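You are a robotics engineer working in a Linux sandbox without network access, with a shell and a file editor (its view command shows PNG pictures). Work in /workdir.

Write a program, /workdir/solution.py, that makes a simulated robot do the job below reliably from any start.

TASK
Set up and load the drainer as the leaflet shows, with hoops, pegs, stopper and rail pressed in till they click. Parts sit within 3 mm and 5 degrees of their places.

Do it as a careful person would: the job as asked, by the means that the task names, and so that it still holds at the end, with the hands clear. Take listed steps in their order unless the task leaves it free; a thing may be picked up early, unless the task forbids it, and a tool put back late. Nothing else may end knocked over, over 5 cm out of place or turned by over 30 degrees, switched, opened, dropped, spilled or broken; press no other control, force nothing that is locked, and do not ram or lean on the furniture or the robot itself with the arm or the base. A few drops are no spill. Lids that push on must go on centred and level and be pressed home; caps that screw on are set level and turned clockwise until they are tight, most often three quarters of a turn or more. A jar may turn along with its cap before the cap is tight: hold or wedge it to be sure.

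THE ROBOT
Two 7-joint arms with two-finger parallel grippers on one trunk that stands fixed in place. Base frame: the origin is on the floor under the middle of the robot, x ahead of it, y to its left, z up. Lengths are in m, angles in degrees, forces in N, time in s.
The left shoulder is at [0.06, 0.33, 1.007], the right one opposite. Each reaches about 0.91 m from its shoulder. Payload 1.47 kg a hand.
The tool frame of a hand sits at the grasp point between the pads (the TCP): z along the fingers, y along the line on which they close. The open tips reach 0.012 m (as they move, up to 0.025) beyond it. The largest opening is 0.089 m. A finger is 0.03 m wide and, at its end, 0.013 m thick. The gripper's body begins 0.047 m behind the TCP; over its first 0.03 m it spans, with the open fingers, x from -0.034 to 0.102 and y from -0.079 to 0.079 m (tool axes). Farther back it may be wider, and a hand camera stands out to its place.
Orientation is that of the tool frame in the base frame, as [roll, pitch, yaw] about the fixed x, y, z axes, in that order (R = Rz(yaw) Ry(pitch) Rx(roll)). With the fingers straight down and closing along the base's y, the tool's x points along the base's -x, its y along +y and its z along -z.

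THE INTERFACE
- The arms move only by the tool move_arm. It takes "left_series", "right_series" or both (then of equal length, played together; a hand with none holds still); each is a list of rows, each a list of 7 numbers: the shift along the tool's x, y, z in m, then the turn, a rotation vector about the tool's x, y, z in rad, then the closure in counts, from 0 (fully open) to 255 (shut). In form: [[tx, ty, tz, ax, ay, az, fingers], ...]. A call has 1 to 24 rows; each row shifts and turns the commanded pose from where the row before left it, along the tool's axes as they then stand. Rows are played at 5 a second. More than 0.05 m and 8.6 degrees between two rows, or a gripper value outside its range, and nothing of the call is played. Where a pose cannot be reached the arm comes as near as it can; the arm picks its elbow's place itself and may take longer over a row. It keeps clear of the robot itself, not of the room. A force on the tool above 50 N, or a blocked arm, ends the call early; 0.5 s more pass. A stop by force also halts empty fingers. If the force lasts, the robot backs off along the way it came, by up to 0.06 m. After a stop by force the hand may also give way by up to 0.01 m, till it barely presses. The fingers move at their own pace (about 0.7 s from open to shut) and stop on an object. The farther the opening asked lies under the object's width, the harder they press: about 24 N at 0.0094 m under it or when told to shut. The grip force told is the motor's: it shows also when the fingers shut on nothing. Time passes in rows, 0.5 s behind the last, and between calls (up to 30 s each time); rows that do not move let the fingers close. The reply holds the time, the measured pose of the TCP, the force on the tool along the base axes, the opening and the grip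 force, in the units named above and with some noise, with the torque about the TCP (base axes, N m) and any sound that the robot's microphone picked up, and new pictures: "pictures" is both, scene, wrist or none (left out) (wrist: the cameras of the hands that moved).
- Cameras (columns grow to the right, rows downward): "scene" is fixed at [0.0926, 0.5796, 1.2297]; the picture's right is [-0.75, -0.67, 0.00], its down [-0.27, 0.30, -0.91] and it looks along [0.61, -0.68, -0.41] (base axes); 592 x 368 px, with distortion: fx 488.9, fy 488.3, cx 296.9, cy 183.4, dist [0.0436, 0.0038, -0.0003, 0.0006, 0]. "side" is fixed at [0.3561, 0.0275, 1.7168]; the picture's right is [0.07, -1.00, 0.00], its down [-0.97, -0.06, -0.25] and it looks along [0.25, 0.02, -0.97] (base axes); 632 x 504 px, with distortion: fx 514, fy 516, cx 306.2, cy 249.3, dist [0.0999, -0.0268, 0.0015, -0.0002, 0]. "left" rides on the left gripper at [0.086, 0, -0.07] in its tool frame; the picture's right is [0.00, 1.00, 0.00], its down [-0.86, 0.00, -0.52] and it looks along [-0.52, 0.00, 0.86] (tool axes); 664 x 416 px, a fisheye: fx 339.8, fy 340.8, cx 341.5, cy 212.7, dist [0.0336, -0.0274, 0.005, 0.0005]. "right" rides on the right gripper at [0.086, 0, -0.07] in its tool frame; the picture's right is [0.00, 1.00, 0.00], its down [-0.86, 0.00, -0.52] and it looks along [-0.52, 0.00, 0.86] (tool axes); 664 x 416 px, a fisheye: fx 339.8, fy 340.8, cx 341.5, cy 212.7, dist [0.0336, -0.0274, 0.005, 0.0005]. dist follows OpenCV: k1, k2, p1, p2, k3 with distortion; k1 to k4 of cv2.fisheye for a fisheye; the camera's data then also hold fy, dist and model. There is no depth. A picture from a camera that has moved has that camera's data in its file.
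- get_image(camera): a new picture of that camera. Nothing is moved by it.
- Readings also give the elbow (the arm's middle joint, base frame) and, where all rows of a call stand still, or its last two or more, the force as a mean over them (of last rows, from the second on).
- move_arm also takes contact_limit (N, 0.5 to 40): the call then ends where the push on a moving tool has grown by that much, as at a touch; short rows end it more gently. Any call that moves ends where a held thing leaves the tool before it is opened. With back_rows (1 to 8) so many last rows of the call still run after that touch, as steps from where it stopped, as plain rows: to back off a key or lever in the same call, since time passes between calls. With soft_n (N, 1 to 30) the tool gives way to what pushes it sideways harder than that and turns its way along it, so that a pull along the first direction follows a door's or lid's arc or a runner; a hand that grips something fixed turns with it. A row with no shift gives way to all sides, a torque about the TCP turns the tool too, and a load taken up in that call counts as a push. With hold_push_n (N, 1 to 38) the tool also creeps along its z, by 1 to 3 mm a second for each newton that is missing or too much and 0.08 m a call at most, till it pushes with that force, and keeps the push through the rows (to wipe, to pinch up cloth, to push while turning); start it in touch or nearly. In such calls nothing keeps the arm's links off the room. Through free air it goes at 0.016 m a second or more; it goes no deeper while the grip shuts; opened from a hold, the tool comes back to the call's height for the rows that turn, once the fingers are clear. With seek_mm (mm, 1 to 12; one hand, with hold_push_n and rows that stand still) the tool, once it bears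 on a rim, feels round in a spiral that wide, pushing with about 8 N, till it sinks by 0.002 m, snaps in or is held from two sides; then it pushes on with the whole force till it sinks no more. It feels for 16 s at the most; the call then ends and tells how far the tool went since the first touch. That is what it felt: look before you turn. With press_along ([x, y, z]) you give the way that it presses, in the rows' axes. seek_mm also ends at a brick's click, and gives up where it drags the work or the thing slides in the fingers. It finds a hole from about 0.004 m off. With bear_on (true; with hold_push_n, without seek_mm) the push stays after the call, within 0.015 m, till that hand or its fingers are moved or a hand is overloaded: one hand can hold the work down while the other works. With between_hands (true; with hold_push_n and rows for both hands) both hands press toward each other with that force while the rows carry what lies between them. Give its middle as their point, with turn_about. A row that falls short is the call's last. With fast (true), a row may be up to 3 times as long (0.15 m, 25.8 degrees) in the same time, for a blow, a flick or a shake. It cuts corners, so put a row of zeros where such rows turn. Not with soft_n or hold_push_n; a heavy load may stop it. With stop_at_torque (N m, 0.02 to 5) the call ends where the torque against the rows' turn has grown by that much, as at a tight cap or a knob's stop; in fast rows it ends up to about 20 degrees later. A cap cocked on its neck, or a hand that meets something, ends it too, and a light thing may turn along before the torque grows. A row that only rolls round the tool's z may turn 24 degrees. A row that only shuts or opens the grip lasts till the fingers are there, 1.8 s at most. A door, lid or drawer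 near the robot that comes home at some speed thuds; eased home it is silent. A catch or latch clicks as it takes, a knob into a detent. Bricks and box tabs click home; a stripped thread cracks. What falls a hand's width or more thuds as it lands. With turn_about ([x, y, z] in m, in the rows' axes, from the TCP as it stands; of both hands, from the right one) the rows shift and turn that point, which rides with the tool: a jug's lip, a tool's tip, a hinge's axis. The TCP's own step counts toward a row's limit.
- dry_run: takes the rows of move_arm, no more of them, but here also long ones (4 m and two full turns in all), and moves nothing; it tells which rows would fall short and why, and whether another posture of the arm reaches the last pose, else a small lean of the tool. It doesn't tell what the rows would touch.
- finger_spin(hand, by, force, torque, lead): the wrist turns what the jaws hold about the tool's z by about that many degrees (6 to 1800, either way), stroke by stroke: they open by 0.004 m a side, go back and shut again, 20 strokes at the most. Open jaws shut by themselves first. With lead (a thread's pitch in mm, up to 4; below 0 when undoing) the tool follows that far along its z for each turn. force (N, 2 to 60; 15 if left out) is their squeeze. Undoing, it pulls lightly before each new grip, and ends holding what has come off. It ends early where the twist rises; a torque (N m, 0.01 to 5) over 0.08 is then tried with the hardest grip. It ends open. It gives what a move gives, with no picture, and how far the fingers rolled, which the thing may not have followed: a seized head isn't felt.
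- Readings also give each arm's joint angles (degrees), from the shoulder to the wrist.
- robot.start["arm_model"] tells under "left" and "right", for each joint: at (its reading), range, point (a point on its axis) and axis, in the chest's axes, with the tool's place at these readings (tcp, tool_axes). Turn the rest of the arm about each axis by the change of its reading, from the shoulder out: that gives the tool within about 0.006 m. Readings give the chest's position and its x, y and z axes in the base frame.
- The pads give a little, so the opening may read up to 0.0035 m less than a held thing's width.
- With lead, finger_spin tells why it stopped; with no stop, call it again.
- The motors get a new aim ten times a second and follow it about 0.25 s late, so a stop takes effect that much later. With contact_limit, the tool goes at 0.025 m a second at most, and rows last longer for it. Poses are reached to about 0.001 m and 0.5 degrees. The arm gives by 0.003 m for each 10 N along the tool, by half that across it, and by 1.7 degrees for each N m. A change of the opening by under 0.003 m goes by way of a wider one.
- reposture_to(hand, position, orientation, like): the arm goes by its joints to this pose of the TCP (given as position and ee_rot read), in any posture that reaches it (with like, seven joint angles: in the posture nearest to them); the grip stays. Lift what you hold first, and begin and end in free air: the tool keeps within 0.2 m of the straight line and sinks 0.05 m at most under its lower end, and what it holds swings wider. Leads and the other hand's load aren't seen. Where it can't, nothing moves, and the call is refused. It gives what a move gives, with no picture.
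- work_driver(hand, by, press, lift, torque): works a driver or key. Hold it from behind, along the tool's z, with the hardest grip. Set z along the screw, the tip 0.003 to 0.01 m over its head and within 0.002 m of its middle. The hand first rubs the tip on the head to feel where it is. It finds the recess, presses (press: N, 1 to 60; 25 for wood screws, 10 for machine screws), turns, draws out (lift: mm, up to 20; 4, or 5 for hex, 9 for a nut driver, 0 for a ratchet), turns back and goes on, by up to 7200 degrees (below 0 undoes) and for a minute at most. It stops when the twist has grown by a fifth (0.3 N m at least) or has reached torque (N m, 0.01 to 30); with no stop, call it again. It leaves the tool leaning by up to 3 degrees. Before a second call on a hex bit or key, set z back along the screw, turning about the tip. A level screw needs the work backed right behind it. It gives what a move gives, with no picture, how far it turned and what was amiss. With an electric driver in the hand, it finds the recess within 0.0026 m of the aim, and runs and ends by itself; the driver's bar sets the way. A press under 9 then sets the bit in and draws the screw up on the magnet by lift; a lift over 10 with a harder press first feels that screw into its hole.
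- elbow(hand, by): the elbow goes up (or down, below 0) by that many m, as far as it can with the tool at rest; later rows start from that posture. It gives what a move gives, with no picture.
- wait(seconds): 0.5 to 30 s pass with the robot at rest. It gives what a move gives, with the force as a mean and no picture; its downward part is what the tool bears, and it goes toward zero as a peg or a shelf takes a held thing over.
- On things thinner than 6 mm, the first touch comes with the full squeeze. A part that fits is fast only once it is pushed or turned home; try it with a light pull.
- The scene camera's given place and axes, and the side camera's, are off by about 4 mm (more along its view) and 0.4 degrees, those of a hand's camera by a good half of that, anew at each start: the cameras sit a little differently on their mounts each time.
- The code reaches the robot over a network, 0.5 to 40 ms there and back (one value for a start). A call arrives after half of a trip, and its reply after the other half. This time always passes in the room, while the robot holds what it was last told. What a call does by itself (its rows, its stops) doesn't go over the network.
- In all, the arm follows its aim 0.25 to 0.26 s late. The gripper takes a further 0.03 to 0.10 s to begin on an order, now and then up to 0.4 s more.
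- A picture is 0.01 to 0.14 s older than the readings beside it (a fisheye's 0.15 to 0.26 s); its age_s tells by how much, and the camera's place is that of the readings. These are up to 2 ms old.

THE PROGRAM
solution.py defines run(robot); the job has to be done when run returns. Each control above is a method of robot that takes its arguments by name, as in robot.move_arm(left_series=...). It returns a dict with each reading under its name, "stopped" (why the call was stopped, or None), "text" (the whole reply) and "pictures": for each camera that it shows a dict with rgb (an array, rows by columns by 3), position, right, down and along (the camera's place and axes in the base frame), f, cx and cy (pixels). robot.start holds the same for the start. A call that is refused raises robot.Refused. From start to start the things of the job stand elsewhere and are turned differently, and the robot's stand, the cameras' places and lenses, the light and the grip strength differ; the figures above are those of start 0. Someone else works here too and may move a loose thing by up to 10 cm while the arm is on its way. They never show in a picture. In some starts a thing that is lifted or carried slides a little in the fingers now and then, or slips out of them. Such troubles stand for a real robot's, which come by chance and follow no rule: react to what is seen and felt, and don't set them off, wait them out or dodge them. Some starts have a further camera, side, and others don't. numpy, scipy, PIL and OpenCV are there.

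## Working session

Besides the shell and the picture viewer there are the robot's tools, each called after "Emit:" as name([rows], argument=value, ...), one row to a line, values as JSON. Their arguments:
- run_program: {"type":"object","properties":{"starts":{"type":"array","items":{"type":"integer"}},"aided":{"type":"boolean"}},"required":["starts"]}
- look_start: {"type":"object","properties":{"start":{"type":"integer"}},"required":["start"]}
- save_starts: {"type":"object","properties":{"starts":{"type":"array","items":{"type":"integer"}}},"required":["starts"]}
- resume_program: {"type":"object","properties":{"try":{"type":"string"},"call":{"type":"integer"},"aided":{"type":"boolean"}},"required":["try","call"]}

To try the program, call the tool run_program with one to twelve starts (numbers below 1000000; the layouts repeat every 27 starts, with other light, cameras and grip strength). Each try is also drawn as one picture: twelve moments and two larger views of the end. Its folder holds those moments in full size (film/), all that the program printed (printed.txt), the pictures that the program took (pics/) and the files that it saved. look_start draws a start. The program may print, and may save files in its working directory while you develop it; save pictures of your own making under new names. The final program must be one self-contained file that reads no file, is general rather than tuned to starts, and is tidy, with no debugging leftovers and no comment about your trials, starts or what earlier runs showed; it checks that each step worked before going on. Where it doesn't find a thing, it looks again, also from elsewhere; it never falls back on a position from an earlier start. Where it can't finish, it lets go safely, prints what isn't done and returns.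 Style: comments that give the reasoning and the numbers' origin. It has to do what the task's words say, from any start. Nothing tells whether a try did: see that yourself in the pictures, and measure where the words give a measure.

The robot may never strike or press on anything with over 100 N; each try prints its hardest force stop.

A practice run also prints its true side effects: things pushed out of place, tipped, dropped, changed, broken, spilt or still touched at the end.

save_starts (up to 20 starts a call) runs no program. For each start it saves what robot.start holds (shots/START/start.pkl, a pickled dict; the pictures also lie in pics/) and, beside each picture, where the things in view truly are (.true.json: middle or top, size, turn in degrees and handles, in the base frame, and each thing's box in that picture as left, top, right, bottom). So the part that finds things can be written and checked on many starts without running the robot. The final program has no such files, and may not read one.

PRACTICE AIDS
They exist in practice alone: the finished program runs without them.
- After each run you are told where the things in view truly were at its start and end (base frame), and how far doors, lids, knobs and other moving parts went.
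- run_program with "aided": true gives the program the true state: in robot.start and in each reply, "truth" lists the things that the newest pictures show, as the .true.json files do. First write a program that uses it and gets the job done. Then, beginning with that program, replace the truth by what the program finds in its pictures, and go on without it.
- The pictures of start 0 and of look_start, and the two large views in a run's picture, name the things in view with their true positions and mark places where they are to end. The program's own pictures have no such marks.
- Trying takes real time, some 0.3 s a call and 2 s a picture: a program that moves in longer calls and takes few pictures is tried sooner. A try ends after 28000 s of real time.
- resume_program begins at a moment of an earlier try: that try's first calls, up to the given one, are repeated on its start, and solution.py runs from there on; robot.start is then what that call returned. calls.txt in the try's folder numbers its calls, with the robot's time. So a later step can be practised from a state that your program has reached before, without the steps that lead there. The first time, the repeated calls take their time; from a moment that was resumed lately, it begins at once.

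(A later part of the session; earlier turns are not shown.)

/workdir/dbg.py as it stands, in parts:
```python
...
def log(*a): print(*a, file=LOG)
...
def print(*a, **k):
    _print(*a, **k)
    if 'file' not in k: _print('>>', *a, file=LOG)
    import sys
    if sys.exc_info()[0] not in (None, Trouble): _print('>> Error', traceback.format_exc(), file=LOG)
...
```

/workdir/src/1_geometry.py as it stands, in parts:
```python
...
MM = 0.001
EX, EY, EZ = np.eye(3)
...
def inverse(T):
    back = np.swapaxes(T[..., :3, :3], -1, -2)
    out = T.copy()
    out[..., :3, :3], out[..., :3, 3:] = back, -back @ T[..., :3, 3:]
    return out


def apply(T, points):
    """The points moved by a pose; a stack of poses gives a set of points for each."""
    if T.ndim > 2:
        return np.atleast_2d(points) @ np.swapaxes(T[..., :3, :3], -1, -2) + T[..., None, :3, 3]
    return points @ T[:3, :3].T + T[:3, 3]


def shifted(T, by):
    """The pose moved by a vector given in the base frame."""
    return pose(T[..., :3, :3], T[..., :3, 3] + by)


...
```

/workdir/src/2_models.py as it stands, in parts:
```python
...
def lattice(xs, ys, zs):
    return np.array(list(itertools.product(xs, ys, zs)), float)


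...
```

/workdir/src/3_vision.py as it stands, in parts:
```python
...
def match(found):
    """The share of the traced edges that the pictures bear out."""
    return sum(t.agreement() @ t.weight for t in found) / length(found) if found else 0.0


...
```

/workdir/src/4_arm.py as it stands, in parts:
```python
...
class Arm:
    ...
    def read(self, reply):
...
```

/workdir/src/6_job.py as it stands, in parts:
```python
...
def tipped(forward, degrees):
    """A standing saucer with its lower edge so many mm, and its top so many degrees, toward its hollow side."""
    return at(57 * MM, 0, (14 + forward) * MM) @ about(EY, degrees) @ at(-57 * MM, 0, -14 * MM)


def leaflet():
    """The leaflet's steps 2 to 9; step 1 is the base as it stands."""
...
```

```bash
cd /workdir; grep -h "done\|!!" sb0.txt sb1.txt | cut -c1-60; cat > t73.py <<'EOF'
import glob,re,numpy as np
np.set_printoptions(precision=1,suppress=True,linewidth=200)
rows=[]
for f in sorted(glob.glob('runs/0[345]*_start*/log.txt')):
    if int(f[5:8])<39: continue
    L=open(f).read().splitlines()
    for i,l in enumerate(L):
        if l.startswith('   sink saucer') and L[i-2].startswith('   aim saucer'):
            a=np.array(re.search(r'\[(.*)\]',L[i-2])[1].split(),float); s=np.array(re.search(r'\[(.*)\]',l)[1].split(),float)
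            es=[re.search(r' e\[(.*?)\]',L[k]) for k in (i-7,i-6,i-5,i-4,i-3,i-1,i+1)]
            ey=[float(e[1].split()[1]) if e else np.nan for e in es]
            rows.append((a[0],s[0],s[1],*ey)); print(f[5:17],L[i-1].split()[2],a,s,np.array(ey),'POP' if 'pop' in L[i-1]+L[i+1]+L[i+2] else '') if abs(s[0]-7.7)>1.3 else 0
R=np.array(rows); print(len(R),np.nanmean(R,0),np.nanstd(R,0).round(2).tolist())
EOF
python3 t73.py
```

```text
0 done 13 t 545 rep 6 cpu 66 arms 0.023 hooL0.1 hooL0.7 hooL
2 done 13 t 556 rep 12 cpu 132 arms 0.023 hooL0.1 hooL0.7 ho
4 done 13 t 628 rep 10 cpu 254 arms 0.009 hooL0.1 hooL1.0 ho
6 done 13 t 570 rep 14 cpu 122 arms 0.006 hooL0.1 hooL0.7 ho
8 done 13 t 620 rep 11 cpu 166 arms 0.024 hooL0.1 hooL1.0 ho
10 done 13 t 579 rep 14 cpu 76 arms 0.013 hooL0.1 hooL0.6 ho
12 done 13 t 564 rep 12 cpu 97 arms 0.008 hooL0.1 hooL0.7 ho
14 done 13 t 582 rep 13 cpu 98 arms 0.007 hooL0.1 hooL0.6 ho
16 done 13 t 571 rep 9 cpu 185 arms 0.003 hooL0.1 hooL0.7 ho
18 done 13 t 509 rep 11 cpu 45 arms 0.022 hooL0.1 hooL0.7 ho
20 done 13 t 570 rep 12 cpu 42 arms 0.017 hooL0.1 hooL0.7 ho
22 done 13 t 563 rep 11 cpu 44 arms 0.016 hooL0.1 hooL0.7 ho
24 done 13 t 559 rep 10 cpu 43 arms 0.024 hooL0.1 hooL0.7 ho
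26 done 13 t 545 rep 5 cpu 41 arms 0.021 hooL0.1 hooL0.7 hoo
23 done 13 t 567 rep 9 cpu 57 arms 0.012 hooL0.1 hooR1.0 hoo
1 done 13 t 583 rep 10 cpu 176 arms 0.017 hooL0.1 hooR1.0 ho
3 done 13 t 555 rep 11 cpu 184 arms 0.010 hooL0.1 hooL0.7 ho
5 done 13 t 566 rep 8 cpu 87 arms 0.009 hooL0.1 hooL1.0 hooR
7 done 13 t 563 rep 12 cpu 122 arms 0.016 hooL0.1 hooL0.7 ho
9 done 13 t 560 rep 8 cpu 87 arms 0.021 hooL0.1 hooL0.7 hooL
13 done 13 t 591 rep 8 cpu 149 arms 0.002 hooL0.1 hooR1.0 ho
15 done 13 t 611 rep 14 cpu 212 arms 0.014 hooL0.1 hooL0.7 h
17 done 13 t 556 rep 13 cpu 100 arms 0.010 hooL0.1 hooL0.7 h
19 done 13 t 562 rep 10 cpu 48 arms 0.016 hooL0.1 hooL0.7 ho
21 done 13 t 534 rep 4 cpu 41 arms 0.008 hooL0.1 hooL0.7 hoo
25 done 13 t 619 rep 17 cpu 87 arms 0.005 hooL0.1 hooL0.7 ho
040_start3/l l [ 7.8  0.5 69.6] [ 5.8  0.5 10.1] [ nan -0.6 -1.8  0.9 -0.1  1.9  0.5] 
041_start60/ l [ 7.7  0.5 69.7] [ 9.3 -0.1 12.7] [ 1.2  nan  nan  0.6  0.1 -1.6 -0.8] 
051_start86/ l [ 7.6  0.3 69.8] [ 5.7 -0.8 10.8] [ 0.2  0.2  0.2 -0.   0.3  2.2  1.2] 
051_start93/ l [ 5.8 -0.7 68.9] [ 5.7 -1.5 11.5] [-0.9 -0.2 -0.4  0.1  1.5  1.4 -0.1] 
051_start96/ l [ 7.3 -0.6 68.9] [ 6.   1.3 13.8] [-1.6  1.   1.1  0.2  0.5  1.8  1.5] 
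051_start96/ l [ 8.3 -0.3 68.9] [ 9.2 -0.5 13.2] [-0.5  1.6  0.2  1.3 -0.5 -1.3 -1.1] 
053_start38/ l [ 7.7  0.6 68.7] [ 9.1  0.1 12.1] [-0.3 -0.2  0.5 -0.4 -0.   1.4  0.6] 
053_start86/ r [ 6.8 -0.8 69. ] [ 9.6 -0.2 14.2] [-1.   0.3  0.5  0.8  0.9 -2.   0.3] 
053_start86/ l [ 8.4  0.2 69.1] [10.   1.1 11.5] [-0.1  0.4 -0.3 -0.3 -1.1 -2.5 -1.3] POP
053_start86/ r [ 7.5 -0.4 68.7] [ 5.4 -0.  13. ] [ 0.6  0.7  0.7 -0.1  0.4  2.5  0.3] 
053_start86/ l [ 8.1  1.  70.4] [ 6.  -2.6 12.3] [-0.5  0.7  0.9 -0.2 -0.2  2.   1.5] 
53 [ 7.5  7.7 -0.2 -0.1  0.1  0.1  0.1  0.1  0.1 -0.1] [0.49, 1.04, 1.0, 0.86, 0.62, 0.71, 0.62, 0.52, 1.07, 0.68]
```

```bash
cd /workdir; cat > t74.py <<'EOF'
import glob,re,numpy as np,collections
np.set_printoptions(precision=2,suppress=True,linewidth=200)
G=collections.defaultdict(list); S=collections.defaultdict(list)
for f in sorted(glob.glob('runs/0[345]*_start*/log.txt')):
    if int(f[5:8])<39: continue
    last={}
    for l in open(f):
        m=re.match(r'  #\d+ t\d+ ([lr]) n(\d+) (\S*) p\[(.*?)\] (?:e\[(.*?)\])?',l)
        if not m: 
            if 'reposture' in l: last={}
            continue
        p=np.array(m[4].split(),float); h=m[1]; e=np.array(m[5].split(),float) if m[5] else None
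        if h in last and e is not None and last[h][1] is not None:
            d=np.linalg.norm(p-e-last[h][0]+last[h][1]); n=int(m[2])
            if m[3].startswith('c') and d<80:
                b=int(np.digitize(d,[0.7,1.5,3,6,12,25,50])); G[b].append((d,n,*e,*(e-last[h][1]))); 
                if d>15: S[f[5:17]].append(np.hypot(*e[:2]))
        last[h]=(p,e)
for b in sorted(G):
    g=np.array(G[b]); print(b,len(g),'d %.1f n %.1f'%(g[:,0].mean(),g[:,1].mean()),'sd e',g[:,2:5].std(0),'sd de',g[:,5:8].std(0))
print({k:round(float(np.sqrt(np.mean(np.square(v))/2)),2) for k,v in S.items()})
EOF
python3 t74.py; cat > t75.py <<'EOF'
from dev import *
np.set_printoptions(precision=1,suppress=True,linewidth=200)
# exact saucer section (r,z): outer cone 30->60 over 0..9.5, rim to 14, wall 4.7
def sdf(P):
    r=np.hypot(P[:,0],P[:,1]); z=P[:,2]
    outer=np.maximum.reduce([-z,((r-30)*9.5-z*30)/31.5,r-60,z-14])
    inner=np.maximum(4.7-z,((r-30)*9.5-(z-4.9)*30)/31.5)
    return np.maximum(outer,-inner)
H=lattice(np.linspace(-6,6,5),np.linspace(-25,25,26),np.arange(0,79,1.0)); H=H[(abs(H[:,1])>=18)|(H[:,2]<=17.5)|(H[:,2]>=69)]
st=leaflet()[10]
def clear(T):
    out=[]
    for x in(-80,-50):
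        P=H+(x,0,8); d=sdf(apply(inverse(T),P*MM)/MM); i=d.argmin(); out+=[d[i],P[i,2]]
    return out
for fw,deg in((-2.5,10),(-3.5,10),(-2,8),(-1.5,6),(-3.5,12),(0.5,2)):
    print(fw,deg)
    for h in (68,60,50,40,30,20,12,6,3): print('   h',h,np.array(clear(shifted(st.place@tipped(fw,deg),h*MM*EZ))),end='')
    print()
EOF
python3 t75.py
```

```text
0 968 d 0.0 n 1.0 sd e [0.51 0.54 0.51] sd de [0.76 0.77 0.81]
1 457 d 1.0 n 1.0 sd e [0.81 1.3  1.18] sd de [0.51 0.53 0.54]
2 1437 d 2.4 n 1.0 sd e [0.66 0.84 0.75] sd de [0.75 0.76 0.79]
3 642 d 4.1 n 1.2 sd e [0.61 0.65 0.68] sd de [0.75 0.74 0.85]
4 412 d 9.5 n 3.0 sd e [0.78 1.02 0.91] sd de [0.86 1.01 0.99]
5 707 d 18.5 n 4.2 sd e [0.75 0.98 1.54] sd de [0.71 0.72 1.39]
6 440 d 45.1 n 9.7 sd e [0.82 0.9  1.03] sd de [1.08 1.14 1.1 ]
7 100 d 60.6 n 7.2 sd e [0.88 0.92 0.9 ] sd de [1.06 0.97 1.01]
{'039_start54/': 0.83, '039_start56/': 0.76, '039_start64/': 0.81, '040_start0/l': 0.87, '040_start1/l': 0.89, '040_start3/l': 0.94, '040_start7/l': 0.75, '041_start58/': 0.9, '041_start60/': 0.96, '041_start62/': 0.48, '041_start67/': 0.82, '041_start69/': 0.83, '041_start77/': 0.68, '043_start0/l': 3.6, '044_start0/l': 0.62, '044_start2/l': 0.63, '044_start3/l': 1.34, '044_start7/l': 0.6, '046_start62/': 0.57, '046_start69/': 0.89, '046_start77/': 0.59, '048_start62/': 0.74, '048_start69/': 0.81, '050_start0/l': 0.81, '051_start86/': 0.85, '051_start89/': 0.69, '051_start90/': 0.95, '051_start93/': 0.99, '051_start95/': 0.62, '051_start96/': 0.98, '053_start38/': 0.77, '053_start86/': 1.04, '053_start89/': 0.8, '053_start97/': 0.88, '053_start98/': 0.78, '053_start99/': 1.0}
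-2.5 10
   h 68 [ 8.7 86.   5.8 86. ]   h 60 [ 7.7 86.   4.4 86. ]   h 50 [ 6.4 86.   4.1 78. ]   h 40 [ 5.  86.   4.1 68. ]   h 30 [ 4.1 83.   4.1 58. ]   h 20 [ 4.7 77.   4.1 48. ]   h 12 [ 5.2 72.   4.1 40. ]   h 6 [ 5.2 66.   4.1 34. ]   h 3 [ 5.2 63.   3.9 86. ]
-3.5 10
   h 68 [ 7.7 86.   6.8 86. ]   h 60 [ 6.7 86.   5.4 86. ]   h 50 [ 5.4 86.   5.1 78. ]   h 40 [ 4.1 86.   5.1 68. ]   h 30 [ 3.1 83.   5.1 58. ]   h 20 [ 3.7 77.   5.1 48. ]   h 12 [ 4.2 72.   5.1 40. ]   h 6 [ 4.2 66.   5.1 34. ]   h 3 [ 4.2 63.   4.8 86. ]
-2 8
   h 68 [ 9.4 86.   5.1 86. ]   h 60 [ 8. 86.  4. 86.]   h 50 [ 6.4 86.   3.8 78. ]   h 40 [ 4.7 86.   3.8 68. ]   h 30 [ 3.6 83.   3.8 58. ]   h 20 [ 4.1 77.   3.8 48. ]   h 12 [ 4.5 71.   3.8 40. ]   h 6 [ 4.5 65.   3.8 34. ]   h 3 [ 4.5 62.   3.8 31. ]
-1.5 6
   h 68 [10.  86.   4.4 86. ]   h 60 [ 8.4 86.   3.6 86. ]   h 50 [ 6.4 86.   3.4 78. ]   h 40 [ 4.4 86.   3.4 68. ]   h 30 [ 3.1 83.   3.4 58. ]   h 20 [ 3.5 77.   3.4 48. ]   h 12 [ 3.8 71.   3.4 40. ]   h 6 [ 3.8 65.   3.4 34. ]   h 3 [ 3.8 62.   3.4 31. ]
-3.5 12
   h 68 [ 7.6 86.   7.  86. ]   h 60 [ 6.8 86.   5.3 86. ]   h 50 [ 5.8 86.   4.9 78. ]   h 40 [ 4.8 86.   4.9 68. ]   h 30 [ 4.1 84.   4.9 58. ]   h 20 [ 4.7 77.   4.9 48. ]   h 12 [ 5.4 72.   4.7 86. ]   h 6 [ 5.4 66.   3.4 86. ]   h 3 [ 5.4 63.   2.8 86. ]
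0.5 2
   h 68 [12.1 86.   3.3 86. ]   h 60 [10.  86.   1.7 86. ]   h 50 [ 7.3 86.   1.7 78. ]   h 40 [ 4.6 86.   1.7 68. ]   h 30 [ 3.2 82.   1.7 58. ]   h 20 [ 3.3 77.   1.7 48. ]   h 12 [ 3.4 70.   1.7 40. ]   h 6 [ 3.4 64.   1.7 34. ]   h 3 [ 3.4 61.   1.7 31. ]
```

```bash
cd /workdir && wc -l src/* && sed -n 1,380p src/6_job.py
```

```text
   254 src/1_geometry.py
   239 src/2_models.py
   294 src/3_vision.py
   237 src/4_arm.py
   377 src/5_moves.py
   758 src/6_job.py
  2159 total


# ---------------------------------------------------------------- finding things

# Where the left camera stands, the point on the table that it looks at, and
# the heading of its picture's top; mirrored for the right. The headings differ
# so that an error in a camera's mount cannot pass for a shift of the base.
SURVEY = [((0.53, 0.10, 1.05), (0.66, 0.04), -140), ((0.75, 0.04, 1.05), (0.68, 0.02), -60),
          ((0.79, 0.27, 1.04), (0.72, 0.23), 0), ((0.60, 0.38, 1.06), (0.65, 0.28), 60)]
# Tall things first: once known, they explain what they hide and what looks like the others.
PARTS = [(SAUCERS, 2), (GLASSES, 2), (RAILS, 1), (HOOPS, 3), (CUPS, 1), (PEGS, 2), (DIVIDERS, 1), (STOPPERS, 1)]
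GOOD_MATCH = 0.5            # a part in its true pose gets 0.6 to 0.9; its look-alikes seldom get 0.5
SURE_MATCH = 0.8
RESTING = doubt((3, 3, 1), (1, 1, 3)), 8    # how far off a guess is for a thing that stands square
LEVEL = 0.01                # the doubt in the tilt of what lies flat on the table
SAUCER_TURNED = at(z=14 * MM) @ about(EX, 180)
CUP_TURNED = at(x=-11 * MM) @ about(EZ, 180)    # its body is then in the same place


class Finder(Mover):
    """Finds the things, and keeps track of them."""

    def __init__(self, robot):
        super().__init__(robot)
        self.holders = {}       # thing -> what it has been put into
        self.hints = collections.defaultdict(list)      # kind -> poses that every search tries as well

    def all_of(self, kind):
        return [thing for thing in self.things if thing.kind is kind]

    def survey(self):
        """Find the base, calibrate both cameras on it, then find the board and the parts."""
        start = [View(self.robot.start["pictures"][arm.side]["rgb"], arm, self.hands()) for arm in self.arms]
        views = []
        for shift in (0, -0.08):
            for arm, side in zip(self.arms, (1, -1)):
                for eye, target, heading in SURVEY:
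                    camera = aimed(np.add(eye, (shift, 0, -shift)) * (1, side, 1),
                                   (target[0], target[1] * side, 0.75), heading * side)
                    tool = camera @ inverse(arm.mount)
                    postures, strains = arm.postures(tool)
                    if self.get_to(arm, tool, postures[np.argmin(strains + effort(postures, arm.joints))]):
                        views += self.look(arm)
            if self.calibrate(start, views):
                break
        else:
            raise Trouble("the base and the parts board are nowhere to be seen")
        self.hints[SAUCERS] = [rack @ turn for rack in self.racks() for turn in (UPRIGHT, SAUCER_TURNED)]
        corners = apply(self.board.pose, BOARD.corners)
        search = Search(views, corners.min(0) - 0.06, corners.max(0) + 0.06, 2 * MM)
        for kind, count in PARTS:
            self.admit(self.candidates(kind, search, kind.stances[:1], (0, -BOARD_THICKNESS), count + 6, RESTING),
                       views, count)
        for kind, count in PARTS:
            for _ in range(count - len(self.all_of(kind))):
                # Not as it is usually laid out: have a closer look where its colour and edges are likeliest.
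                guesses = search.guesses(kind, kind.stances, self.board.pose[2:3, 3])
                likeliest = next(filter(self.is_free, (Thing(kind, guess) for guess in guesses)), self.board)
                self.seek(kind, likeliest.middle)

    def calibrate(self, start, views):
        """The base is large and rich in edges, so it shows how the cameras really sit."""
        search, mounts = Search(views, (0.4, -0.6), (0.95, 0.6), 5 * MM), [arm.mount for arm in self.arms]
        for guess in search.guesses(TRAY, TRAY.stances, np.arange(0.70, 0.81, 0.01))[:5]:
            base = Thing(TRAY, guess)
            fit({base: doubt(6, (LEVEL, LEVEL, 2))}, views, [], 14)
            for window in (12, 5):
                found = fit({base: doubt(3, (LEVEL, LEVEL, 1))}, start + views, [], window, self.arms)
            if match(found) > 0.6:
                self.board = self.find_board(search, base)
                self.things, self.room = [base, self.board], [Thing(SURROUNDINGS, self.board.pose)]
                return True
            for arm, mount in zip(self.arms, mounts):
                arm.mount = mount
        return False

    def find_board(self, search, base):
        """Its holders stand in a row, so a fit may settle beside the truth: it is tried shifted along the row too."""
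        def best(guesses, spread):
            boards = [Thing(PARTS_BOARD, guess) for guess in guesses]
            return max(boards, key=lambda board: match(fit({board: spread}, search.views, [base], 14)))

        guesses = search.guesses(PARTS_BOARD, [UPRIGHT], [base.pose[2, 3]])
        board = best(guesses[:3], doubt((5, 5, 0.05), (LEVEL, LEVEL, 1.5)))
        for shifts in (range(-30, 31, 10), [0]):
            board = best([board.pose @ at(x=shift * MM) for shift in shifts],
                         doubt((5, 1, 0.05), (LEVEL, LEVEL, 0.2), board.pose[:3, :3]))
        return board

    def racks(self):
        """The poses of a saucer that stands in one of the board's racks."""
        return self.board.pose @ pose(place=lattice(SAUCER_RACKS, (60,), (0,)) * MM) @ SAUCERS.stances[0]

    def is_free(self, thing):
        """Whether a pose is possible: not inside the board, nor in or on the very spot of a known thing."""
        core, slab = thing.kind.core, np.array([*BOARD_HALF, 100]) * MM
        if thing.kind is SAUCERS:   # turned round about its rim it looks much the same, but its foot is in the rack's wall
            core = np.vstack([core, lattice((0,), (0,), range(14)) * MM])
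        corners = apply(inverse(self.board.pose) @ thing.pose, thing.shape.corners)
        return not (inside(corners, 5 * MM - slab, slab * (1, 1, 0) - 5 * MM).any()
                    or any(t.shape.nearest(apply(inverse(t.pose) @ thing.pose, core), MM) < -1.4 * MM
                           or t.kind is thing.kind and np.linalg.norm(t.middle - thing.middle) < 10 * MM
                           for t in self.things))

    def merit(self, thing, views, *stages):
        """Fit a guess, in stages of (doubt, window); tells how well edges and colour bear it out, or 0."""
        for spread, window in stages:
            found = fit({thing: spread}, views, self.things, window)
        colour = tint(thing, views, self.things)
        pale = colour < (0.12 if thing.kind is SAUCERS else 0.24)       # a saucer's only colour is a thin blue rim
        faint = match(found) * length(found) < GOOD_MATCH * (length(found) + 2)     # two readings fit anywhere
        return 0 if pale or faint or not self.is_free(thing) else match(found) * np.sqrt(colour)

    def candidates(self, kind, search, stances, heights, count, *stages):
        """The likeliest things of a kind in a search, fitted: (merit, thing). Heights are mm above the board."""
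        guesses = self.hints[kind] + search.guesses(kind, stances, self.board.pose[2, 3] + np.array(heights) * MM)
        things = itertools.islice(filter(self.is_free, (Thing(kind, guess) for guess in guesses)), count + len(self.hints[kind]))
        found = [(self.merit(thing, search.views, *stages), thing) for thing in things]
        turned = [Thing(kind, thing.pose @ CUP_TURNED) for merit, thing in found if merit and kind is CUPS]
        return found + [(self.merit(thing, search.views, *stages), thing) for thing in turned]

    def admit(self, candidates, views, count):
        """Add up to count of the candidates to what is known, the best first; gives them."""
        added = []
        for merit, thing in sorted(candidates, key=lambda candidate: -candidate[0]):
            if merit and len(added) < count and self.merit(thing, views, (doubt(0.7, 0.7), 4)):
                added.append(thing)
                self.things.append(thing)
        return added

    def identify(self, kind, views, spot):
        """Look for a thing in the views of a spot, however it may lie or lean; gives it, or None."""
        fine, coarse = (Search(views, spot - 0.15, spot + 0.15, cell) for cell in (2 * MM, 4 * MM))
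        found = self.candidates(kind, fine, kind.stances, (-BOARD_THICKNESS, 0, FLOOR), 8, RESTING, (doubt(2, 3), 6))
        if max((merit for merit, _ in found), default=0) < 0.62:
            found += self.candidates(kind, coarse, kind.askew(), (-10, 2, 14, 30), 30, (doubt(6, 8), 18), (doubt(2, 3), 8))
        return (self.admit(found, views, 1) or [None])[0]

    def look_round(self, spot, count=3):
        """Pictures of a spot on the table from different sides, by the hands that are free."""
        points = spot + lattice((-0.07, 0, 0.07), (-0.07, 0, 0.07), (0,))
        points[:, 2] = self.board.pose[2, 3] + 0.03
        views, free = [], [arm for arm in self.arms if not arm.load]
        for _ in range(count):
            for arm in free:        # open fingers hide less
                if gaps(hand_shape(89), arm.pose[None], self.obstacles(), 0.02)[0] >= 0.02:
                    arm.jaws(1)
            arm = self.face(free, points, None, unlike(views, spot))
            views += self.look(arm) if arm else []
        return views

    def seek(self, kind, *likely):
        """Look for a thing: at the likely spots, then all along the board. Gives it, or None."""
        spots = apply(self.board.pose, lattice((0.27, 0, -0.27), (0.06, -0.08), (0,)))
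        for spot in [*likely, *sorted(spots, key=lambda spot: sum(np.linalg.norm(spot - near) for near in likely))]:
            thing = self.identify(kind, self.look_round(spot), spot)
            if thing:
                return thing
        return None

    def put(self, thing, place):
        """Give a thing a new pose; what it holds goes along."""
        for part in [part for part, holder in self.holders.items() if holder is thing]:
            self.put(part, place @ inverse(thing.pose) @ part.pose)
        thing.pose = place

    def confirm(self, thing, views, guesses):
        """Refit a thing from each guess (pose, doubt, window); tells whether the views bear one out.

        The likeliest guess comes first. A bolder one can always be bent to fit
        a little better, so it has to win by a clear margin: two readings at least.
        """
        first, best, needed = thing.pose, None, 0
        for thing.pose, spread, window in guesses:
            expected = length(traces([thing], views, self.things))
            found = fit({thing: spread}, views, self.things, window)
            score = match(found) + 0.2 * tint(thing, views, self.things)
            if length(found) > 0.6 * expected and score > needed:
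                needed = score + max(0.04, 2 / length(found))
                best = thing.pose if match(found) > GOOD_MATCH else best
                if match(found) > SURE_MATCH:
                    break
        thing.pose = first
        if best is not None:
            self.put(thing, best)
        return best is not None

    def still_there(self, thing, views):
        """Whether a thing rests about where it is thought to."""
        if thing.kind is TRAY:
            spreads = doubt((1.5, 1.5, 0.1), (LEVEL, LEVEL, 1)), doubt((6, 6, 0.1), (LEVEL, LEVEL, 4))
        else:
            spreads = doubt((1, 1, 0.4), (0.5, 0.5, 1.5)), doubt((5, 5, 1.5), (3, 3, 6))
        known = thing.pose
        guesses = [(known, spreads[0], 8), (known, spreads[1], 24)]
        if thing in self.shaken:        # unclicked, it can lean by 7 degrees in its socket
            plumb = pose(spin(swing(known[:3, 2], EZ)) @ known[:3, :3], known[:3, 3])
            guesses += [(plumb @ about(EY, lean), doubt(1, 2), 12) for lean in (-7, 0, 7)]
        return self.confirm(thing, views, guesses)

    def find_again(self, thing, *likely):
        """Look for a thing that is not where it should be."""
        parts = [part for part in self.holders if part is not thing and self.root(part) is thing]
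        self.things = [t for t in self.things if t is not thing and t not in parts]
        self.holders.pop(thing, None)
        self.hints[thing.kind].append(thing.pose)
        found = self.seek(thing.kind, thing.middle, *likely)
        self.hints[thing.kind].pop()
        if found:
            self.put(thing, found.pose)
            self.things[self.things.index(found)] = thing
            self.things += parts

    def root(self, thing):
        return self.root(self.holders[thing]) if thing in self.holders else thing

    def audit(self, views, but):
        """Make sure that no loose thing in full view has been moved by someone else."""
        for thing in list(self.things):
            if thing in (but, self.board) or thing in self.holders:
                continue
            found = traces([thing], views, self.things)
            if length(found) > 10 and match(found) < 0.25 and not self.still_there(thing, views):
                self.find_again(thing)
                raise Trouble(f"the {thing.kind.name} was not where it had been")


# ---------------------------------------------------------------- the job

SEATED = 4 * MM     # nearer its seat than this, a part is in; on a rim it is 8 mm or more above
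SHALLOW = 2.5 * MM  # a grip less deep than this is no deeper than the error in its height


class Step:
    """One part to be put in its place.

    place is its pose in the frame of its holder, whose axes serve for the rest.
    entry lists the offsets (mm) by which it gets there: at the first it is
    measured, well clear of everything, and from the last it goes straight down.
    tight is the axis along which it has the least room. Once it is in, it
    settles by sag and can lie off by play (mm along, degrees about the axes).
    It enters turned by slant and is let go `drop` mm above its seat.
    """

    def __init__(self, kind, holder, place, entry, play=(0.4, 0.4), tight=EX, sag=np.eye(4), slant=np.eye(4), drop=0):
        self.kind, self.holder, self.place, self.clicks = kind, holder, place, kind in CLICKING
        self.entry, self.play, self.tight, self.sag = np.array(entry) * MM, play, tight, sag
        self.slant, self.drop, self.part = slant, drop * MM, None
        self.failures = self.detours = 0


def descent(top, bottom, x=0.0):
    """Offsets on the way straight down, enough of them for the arm to learn its lag by."""
    return [(x, 0, z) for z in np.linspace(top, bottom, 6)]


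def on_floor(spot):
    return at(*np.array([*spot, FLOOR]) * MM)


def socket(kind, spot, depth):
    return Step(kind, TRAY, on_floor(spot), descent(depth + 16, depth + 3))


def tipped(forward, degrees):
    """A standing saucer with its lower edge so many mm, and its top so many degrees, toward its hollow side."""
    return at(57 * MM, 0, (14 + forward) * MM) @ about(EY, degrees) @ at(-57 * MM, 0, -14 * MM)


def leaflet():
    """The leaflet's steps 2 to 9; step 1 is the base as it stands."""
    return ([socket(HOOPS, slot, 12) for slot in HOOP_SLOTS]
            + [socket(PEGS, spot, 12) for spot in PEG_SOCKETS]
            + [socket(STOPPERS, DRAIN, 8), socket(RAILS, RAIL_SLOT, 12)]
            # The hook has 1.5 mm of play either way, and half a newton sideways on the top bar unclicks the
            # rail. So the cup comes down well off the bars and moves over last, with its 13 mm lip just above.
            # Let go, it swings about its hook till it rests on the lower bar.
            + [Step(CUPS, RAILS, at(-21.5 * MM, 0, 27 * MM), [(-12, 0, 36), *descent(29, 18, -2.5), (0, 0, 16)],
                    ((0.6, 2, 0.4), (0.2, 0.6, 0.4)), sag=at(z=0.085) @ about(EY, -1.5) @ at(z=-0.085)),
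               # The divider's foot meets the hook 84 mm, the cup's mouth 81 mm and its ribs 76 mm above its seat.
               # It keeps toward the hook, for a touch on the other side adds to the pull of the cup's weight.
               Step(DIVIDERS, CUPS, at(-5.5 * MM, 0, 4 * MM), [(0, 0, 100), *descent(98, 86, 0.3)],
                    ((1, 0.6, 0.7), (0.6, 1, 1)), EY, drop=66)]
            # A saucer stands on the two ledges and leans back on a hoop. Upright, it passes the hoops with 2 mm
            # to spare, and a graze unclicks them. Tipped forward, it has the next hoop's top in its hollow
            # and 4 mm to spare. So the one farther from the pegs goes first.
            + [Step(SAUCERS, TRAY, at((x - 7.3) * MM, 0, 81.4 * MM) @ about(EY, 90), descent(82, 68),
                    ((1, 0.4, 0.3), (0.3, 1.5, 1.5)), sag=tipped(0.5, -2.3), slant=tipped(-2.5, 10)) for x in (-95, -65)]
            + [Step(GLASSES, TRAY, on_floor(spot), [(0, 0, 75), *descent(65, 18)], ((1.5, 1.5, 0.3), 0.3))
               for spot in PEG_SOCKETS])


class Job(Finder):
    """Carries out the leaflet."""

    def __init__(self, robot):
        super().__init__(robot)
        self.steps = leaflet()

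    def holder_of(self, step):
        holders = self.all_of(step.holder) or [self.seek(step.holder)]
        if not holders[0]:
            raise Trouble(f"the {step.holder.name} is nowhere to be seen")
        return holders[0]

    def goal_of(self, step):
        """The pose that the part is aimed at, and the holder's axes."""
        place = self.holder_of(step).pose
        return place @ step.place, place[:3, :3]

    def ends_of(self, step):
        """The poses in which the part may be let go, and the offset from them at which it is measured."""
        goal, axes = self.goal_of(step)
        return shifted(goal @ step.slant, step.drop * EZ) @ step.kind.twins, axes @ step.entry[0] - step.drop * EZ

    def fetch(self, thing, grip):
        """Look at the thing once more from close by, then grip it."""
        arm, planned = grip.arm, thing.pose
        arm.jaws(grip.width + grip.spare, on_the_way=True)
        self.travel(arm, hover_over(thing.pose @ inverse(grip.hold)), grip.posture)
        arm.jaws(grip.width + grip.spare)
        views = self.look(arm)
        if not self.still_there(thing, views):
            self.find_again(thing)
            raise Trouble(f"the {thing.kind.name} was not where it had been")
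        self.audit(views, thing)
        tool = thing.pose @ inverse(grip.hold)
        if thing.misfit(planned)[0] > 4 * MM or thing.misfit(planned)[1] > 6:
            raise Trouble(f"the {thing.kind.name} has shifted")
        touched = (arm.feel(tool @ at(z=-BACK_OFF)) or arm.feel(tool @ at(z=-4 * MM))
                   or arm.steady(tool, np.eye(3) / (0.8 * MM, 0.8 * MM, 1.2 * MM)))
        if grip.depth < SHALLOW and not touched:    # the tips feel for the board
            arm.feel(tool @ at(z=2 * MM))
        hindered = touched and apart(arm.pose, tool)[0] > 2.5 * MM
        if hindered:
            self.blocked.append(tool)
        else:
            arm.jaws(0)
        # The pads give, so the opening may read up to 3.5 mm under the part's width.
        if hindered or not max(grip.width - 4 * MM, 1.2 * MM) < arm.width < grip.width + 3 * MM:
            arm.jaws(grip.width + grip.spare)
            self.leave(arm)
            if thing not in self.holders:
                self.find_again(thing)
            raise Trouble(f"the hand {'met something on its way to' if hindered else 'did not close well on'} the {thing.kind.name}")
        self.holders.pop(thing, None)
        arm.take(thing, shifted(grip.hold, (inverse(arm.pose) @ tool)[:3, 3] * (1, 0, 1)))   # the pads centre it along y
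        # Holders are up to 8 mm deep and fit closely, so the thing is eased out.
        arm.move(line(arm.aim, shifted(arm.aim, 12 * MM * EZ), 4.1 * MM))

    def leave(self, arm):
        back = arm.pose @ at(z=-BACK_OFF)
        arm.move(np.concatenate([line(arm.pose, back, 9 * MM), line(back, shifted(back, RISE * EZ), 0.025)]))

    def watch(self, arm, line_of_sight, weight):
        """Bring the other arm to where its camera sees what this one holds, if it can along the given line."""
        thing = arm.load
        points = thing.shape.points[::len(thing.shape.points) // 60]
        points = apply(thing.pose, points[points[:, 2] < 0.045] if thing.kind is DIVIDERS else points)
        self.face([self.other(arm)], points, thing, lambda rays: weight * (1 - np.abs(rays @ line_of_sight)))

    def show(self, arm, closely=False):
        """Pictures of what an arm holds, by both cameras.

        A slide or a turn between the pads shows best from along the line on which they close.
        The twist of a thin plate shows only from a little to either side of its edge.
        """
        if not closely:
            self.watch(arm, arm.pose[:3, 1], 4)
            return self.look(*self.arms)
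        views = []
        for turn, arms in ((-20, [self.other(arm)]), (20, self.arms)):
            self.watch(arm, (arm.load.pose @ about(EZ, turn))[:3, 0], 20)
            views += self.look(*arms)
        return views

    def find_in_hand(self, arm, views):
        """Find out how the held thing sits; tells whether it could be made out.

        It can slide and turn between the pads, but they centre and square it
```

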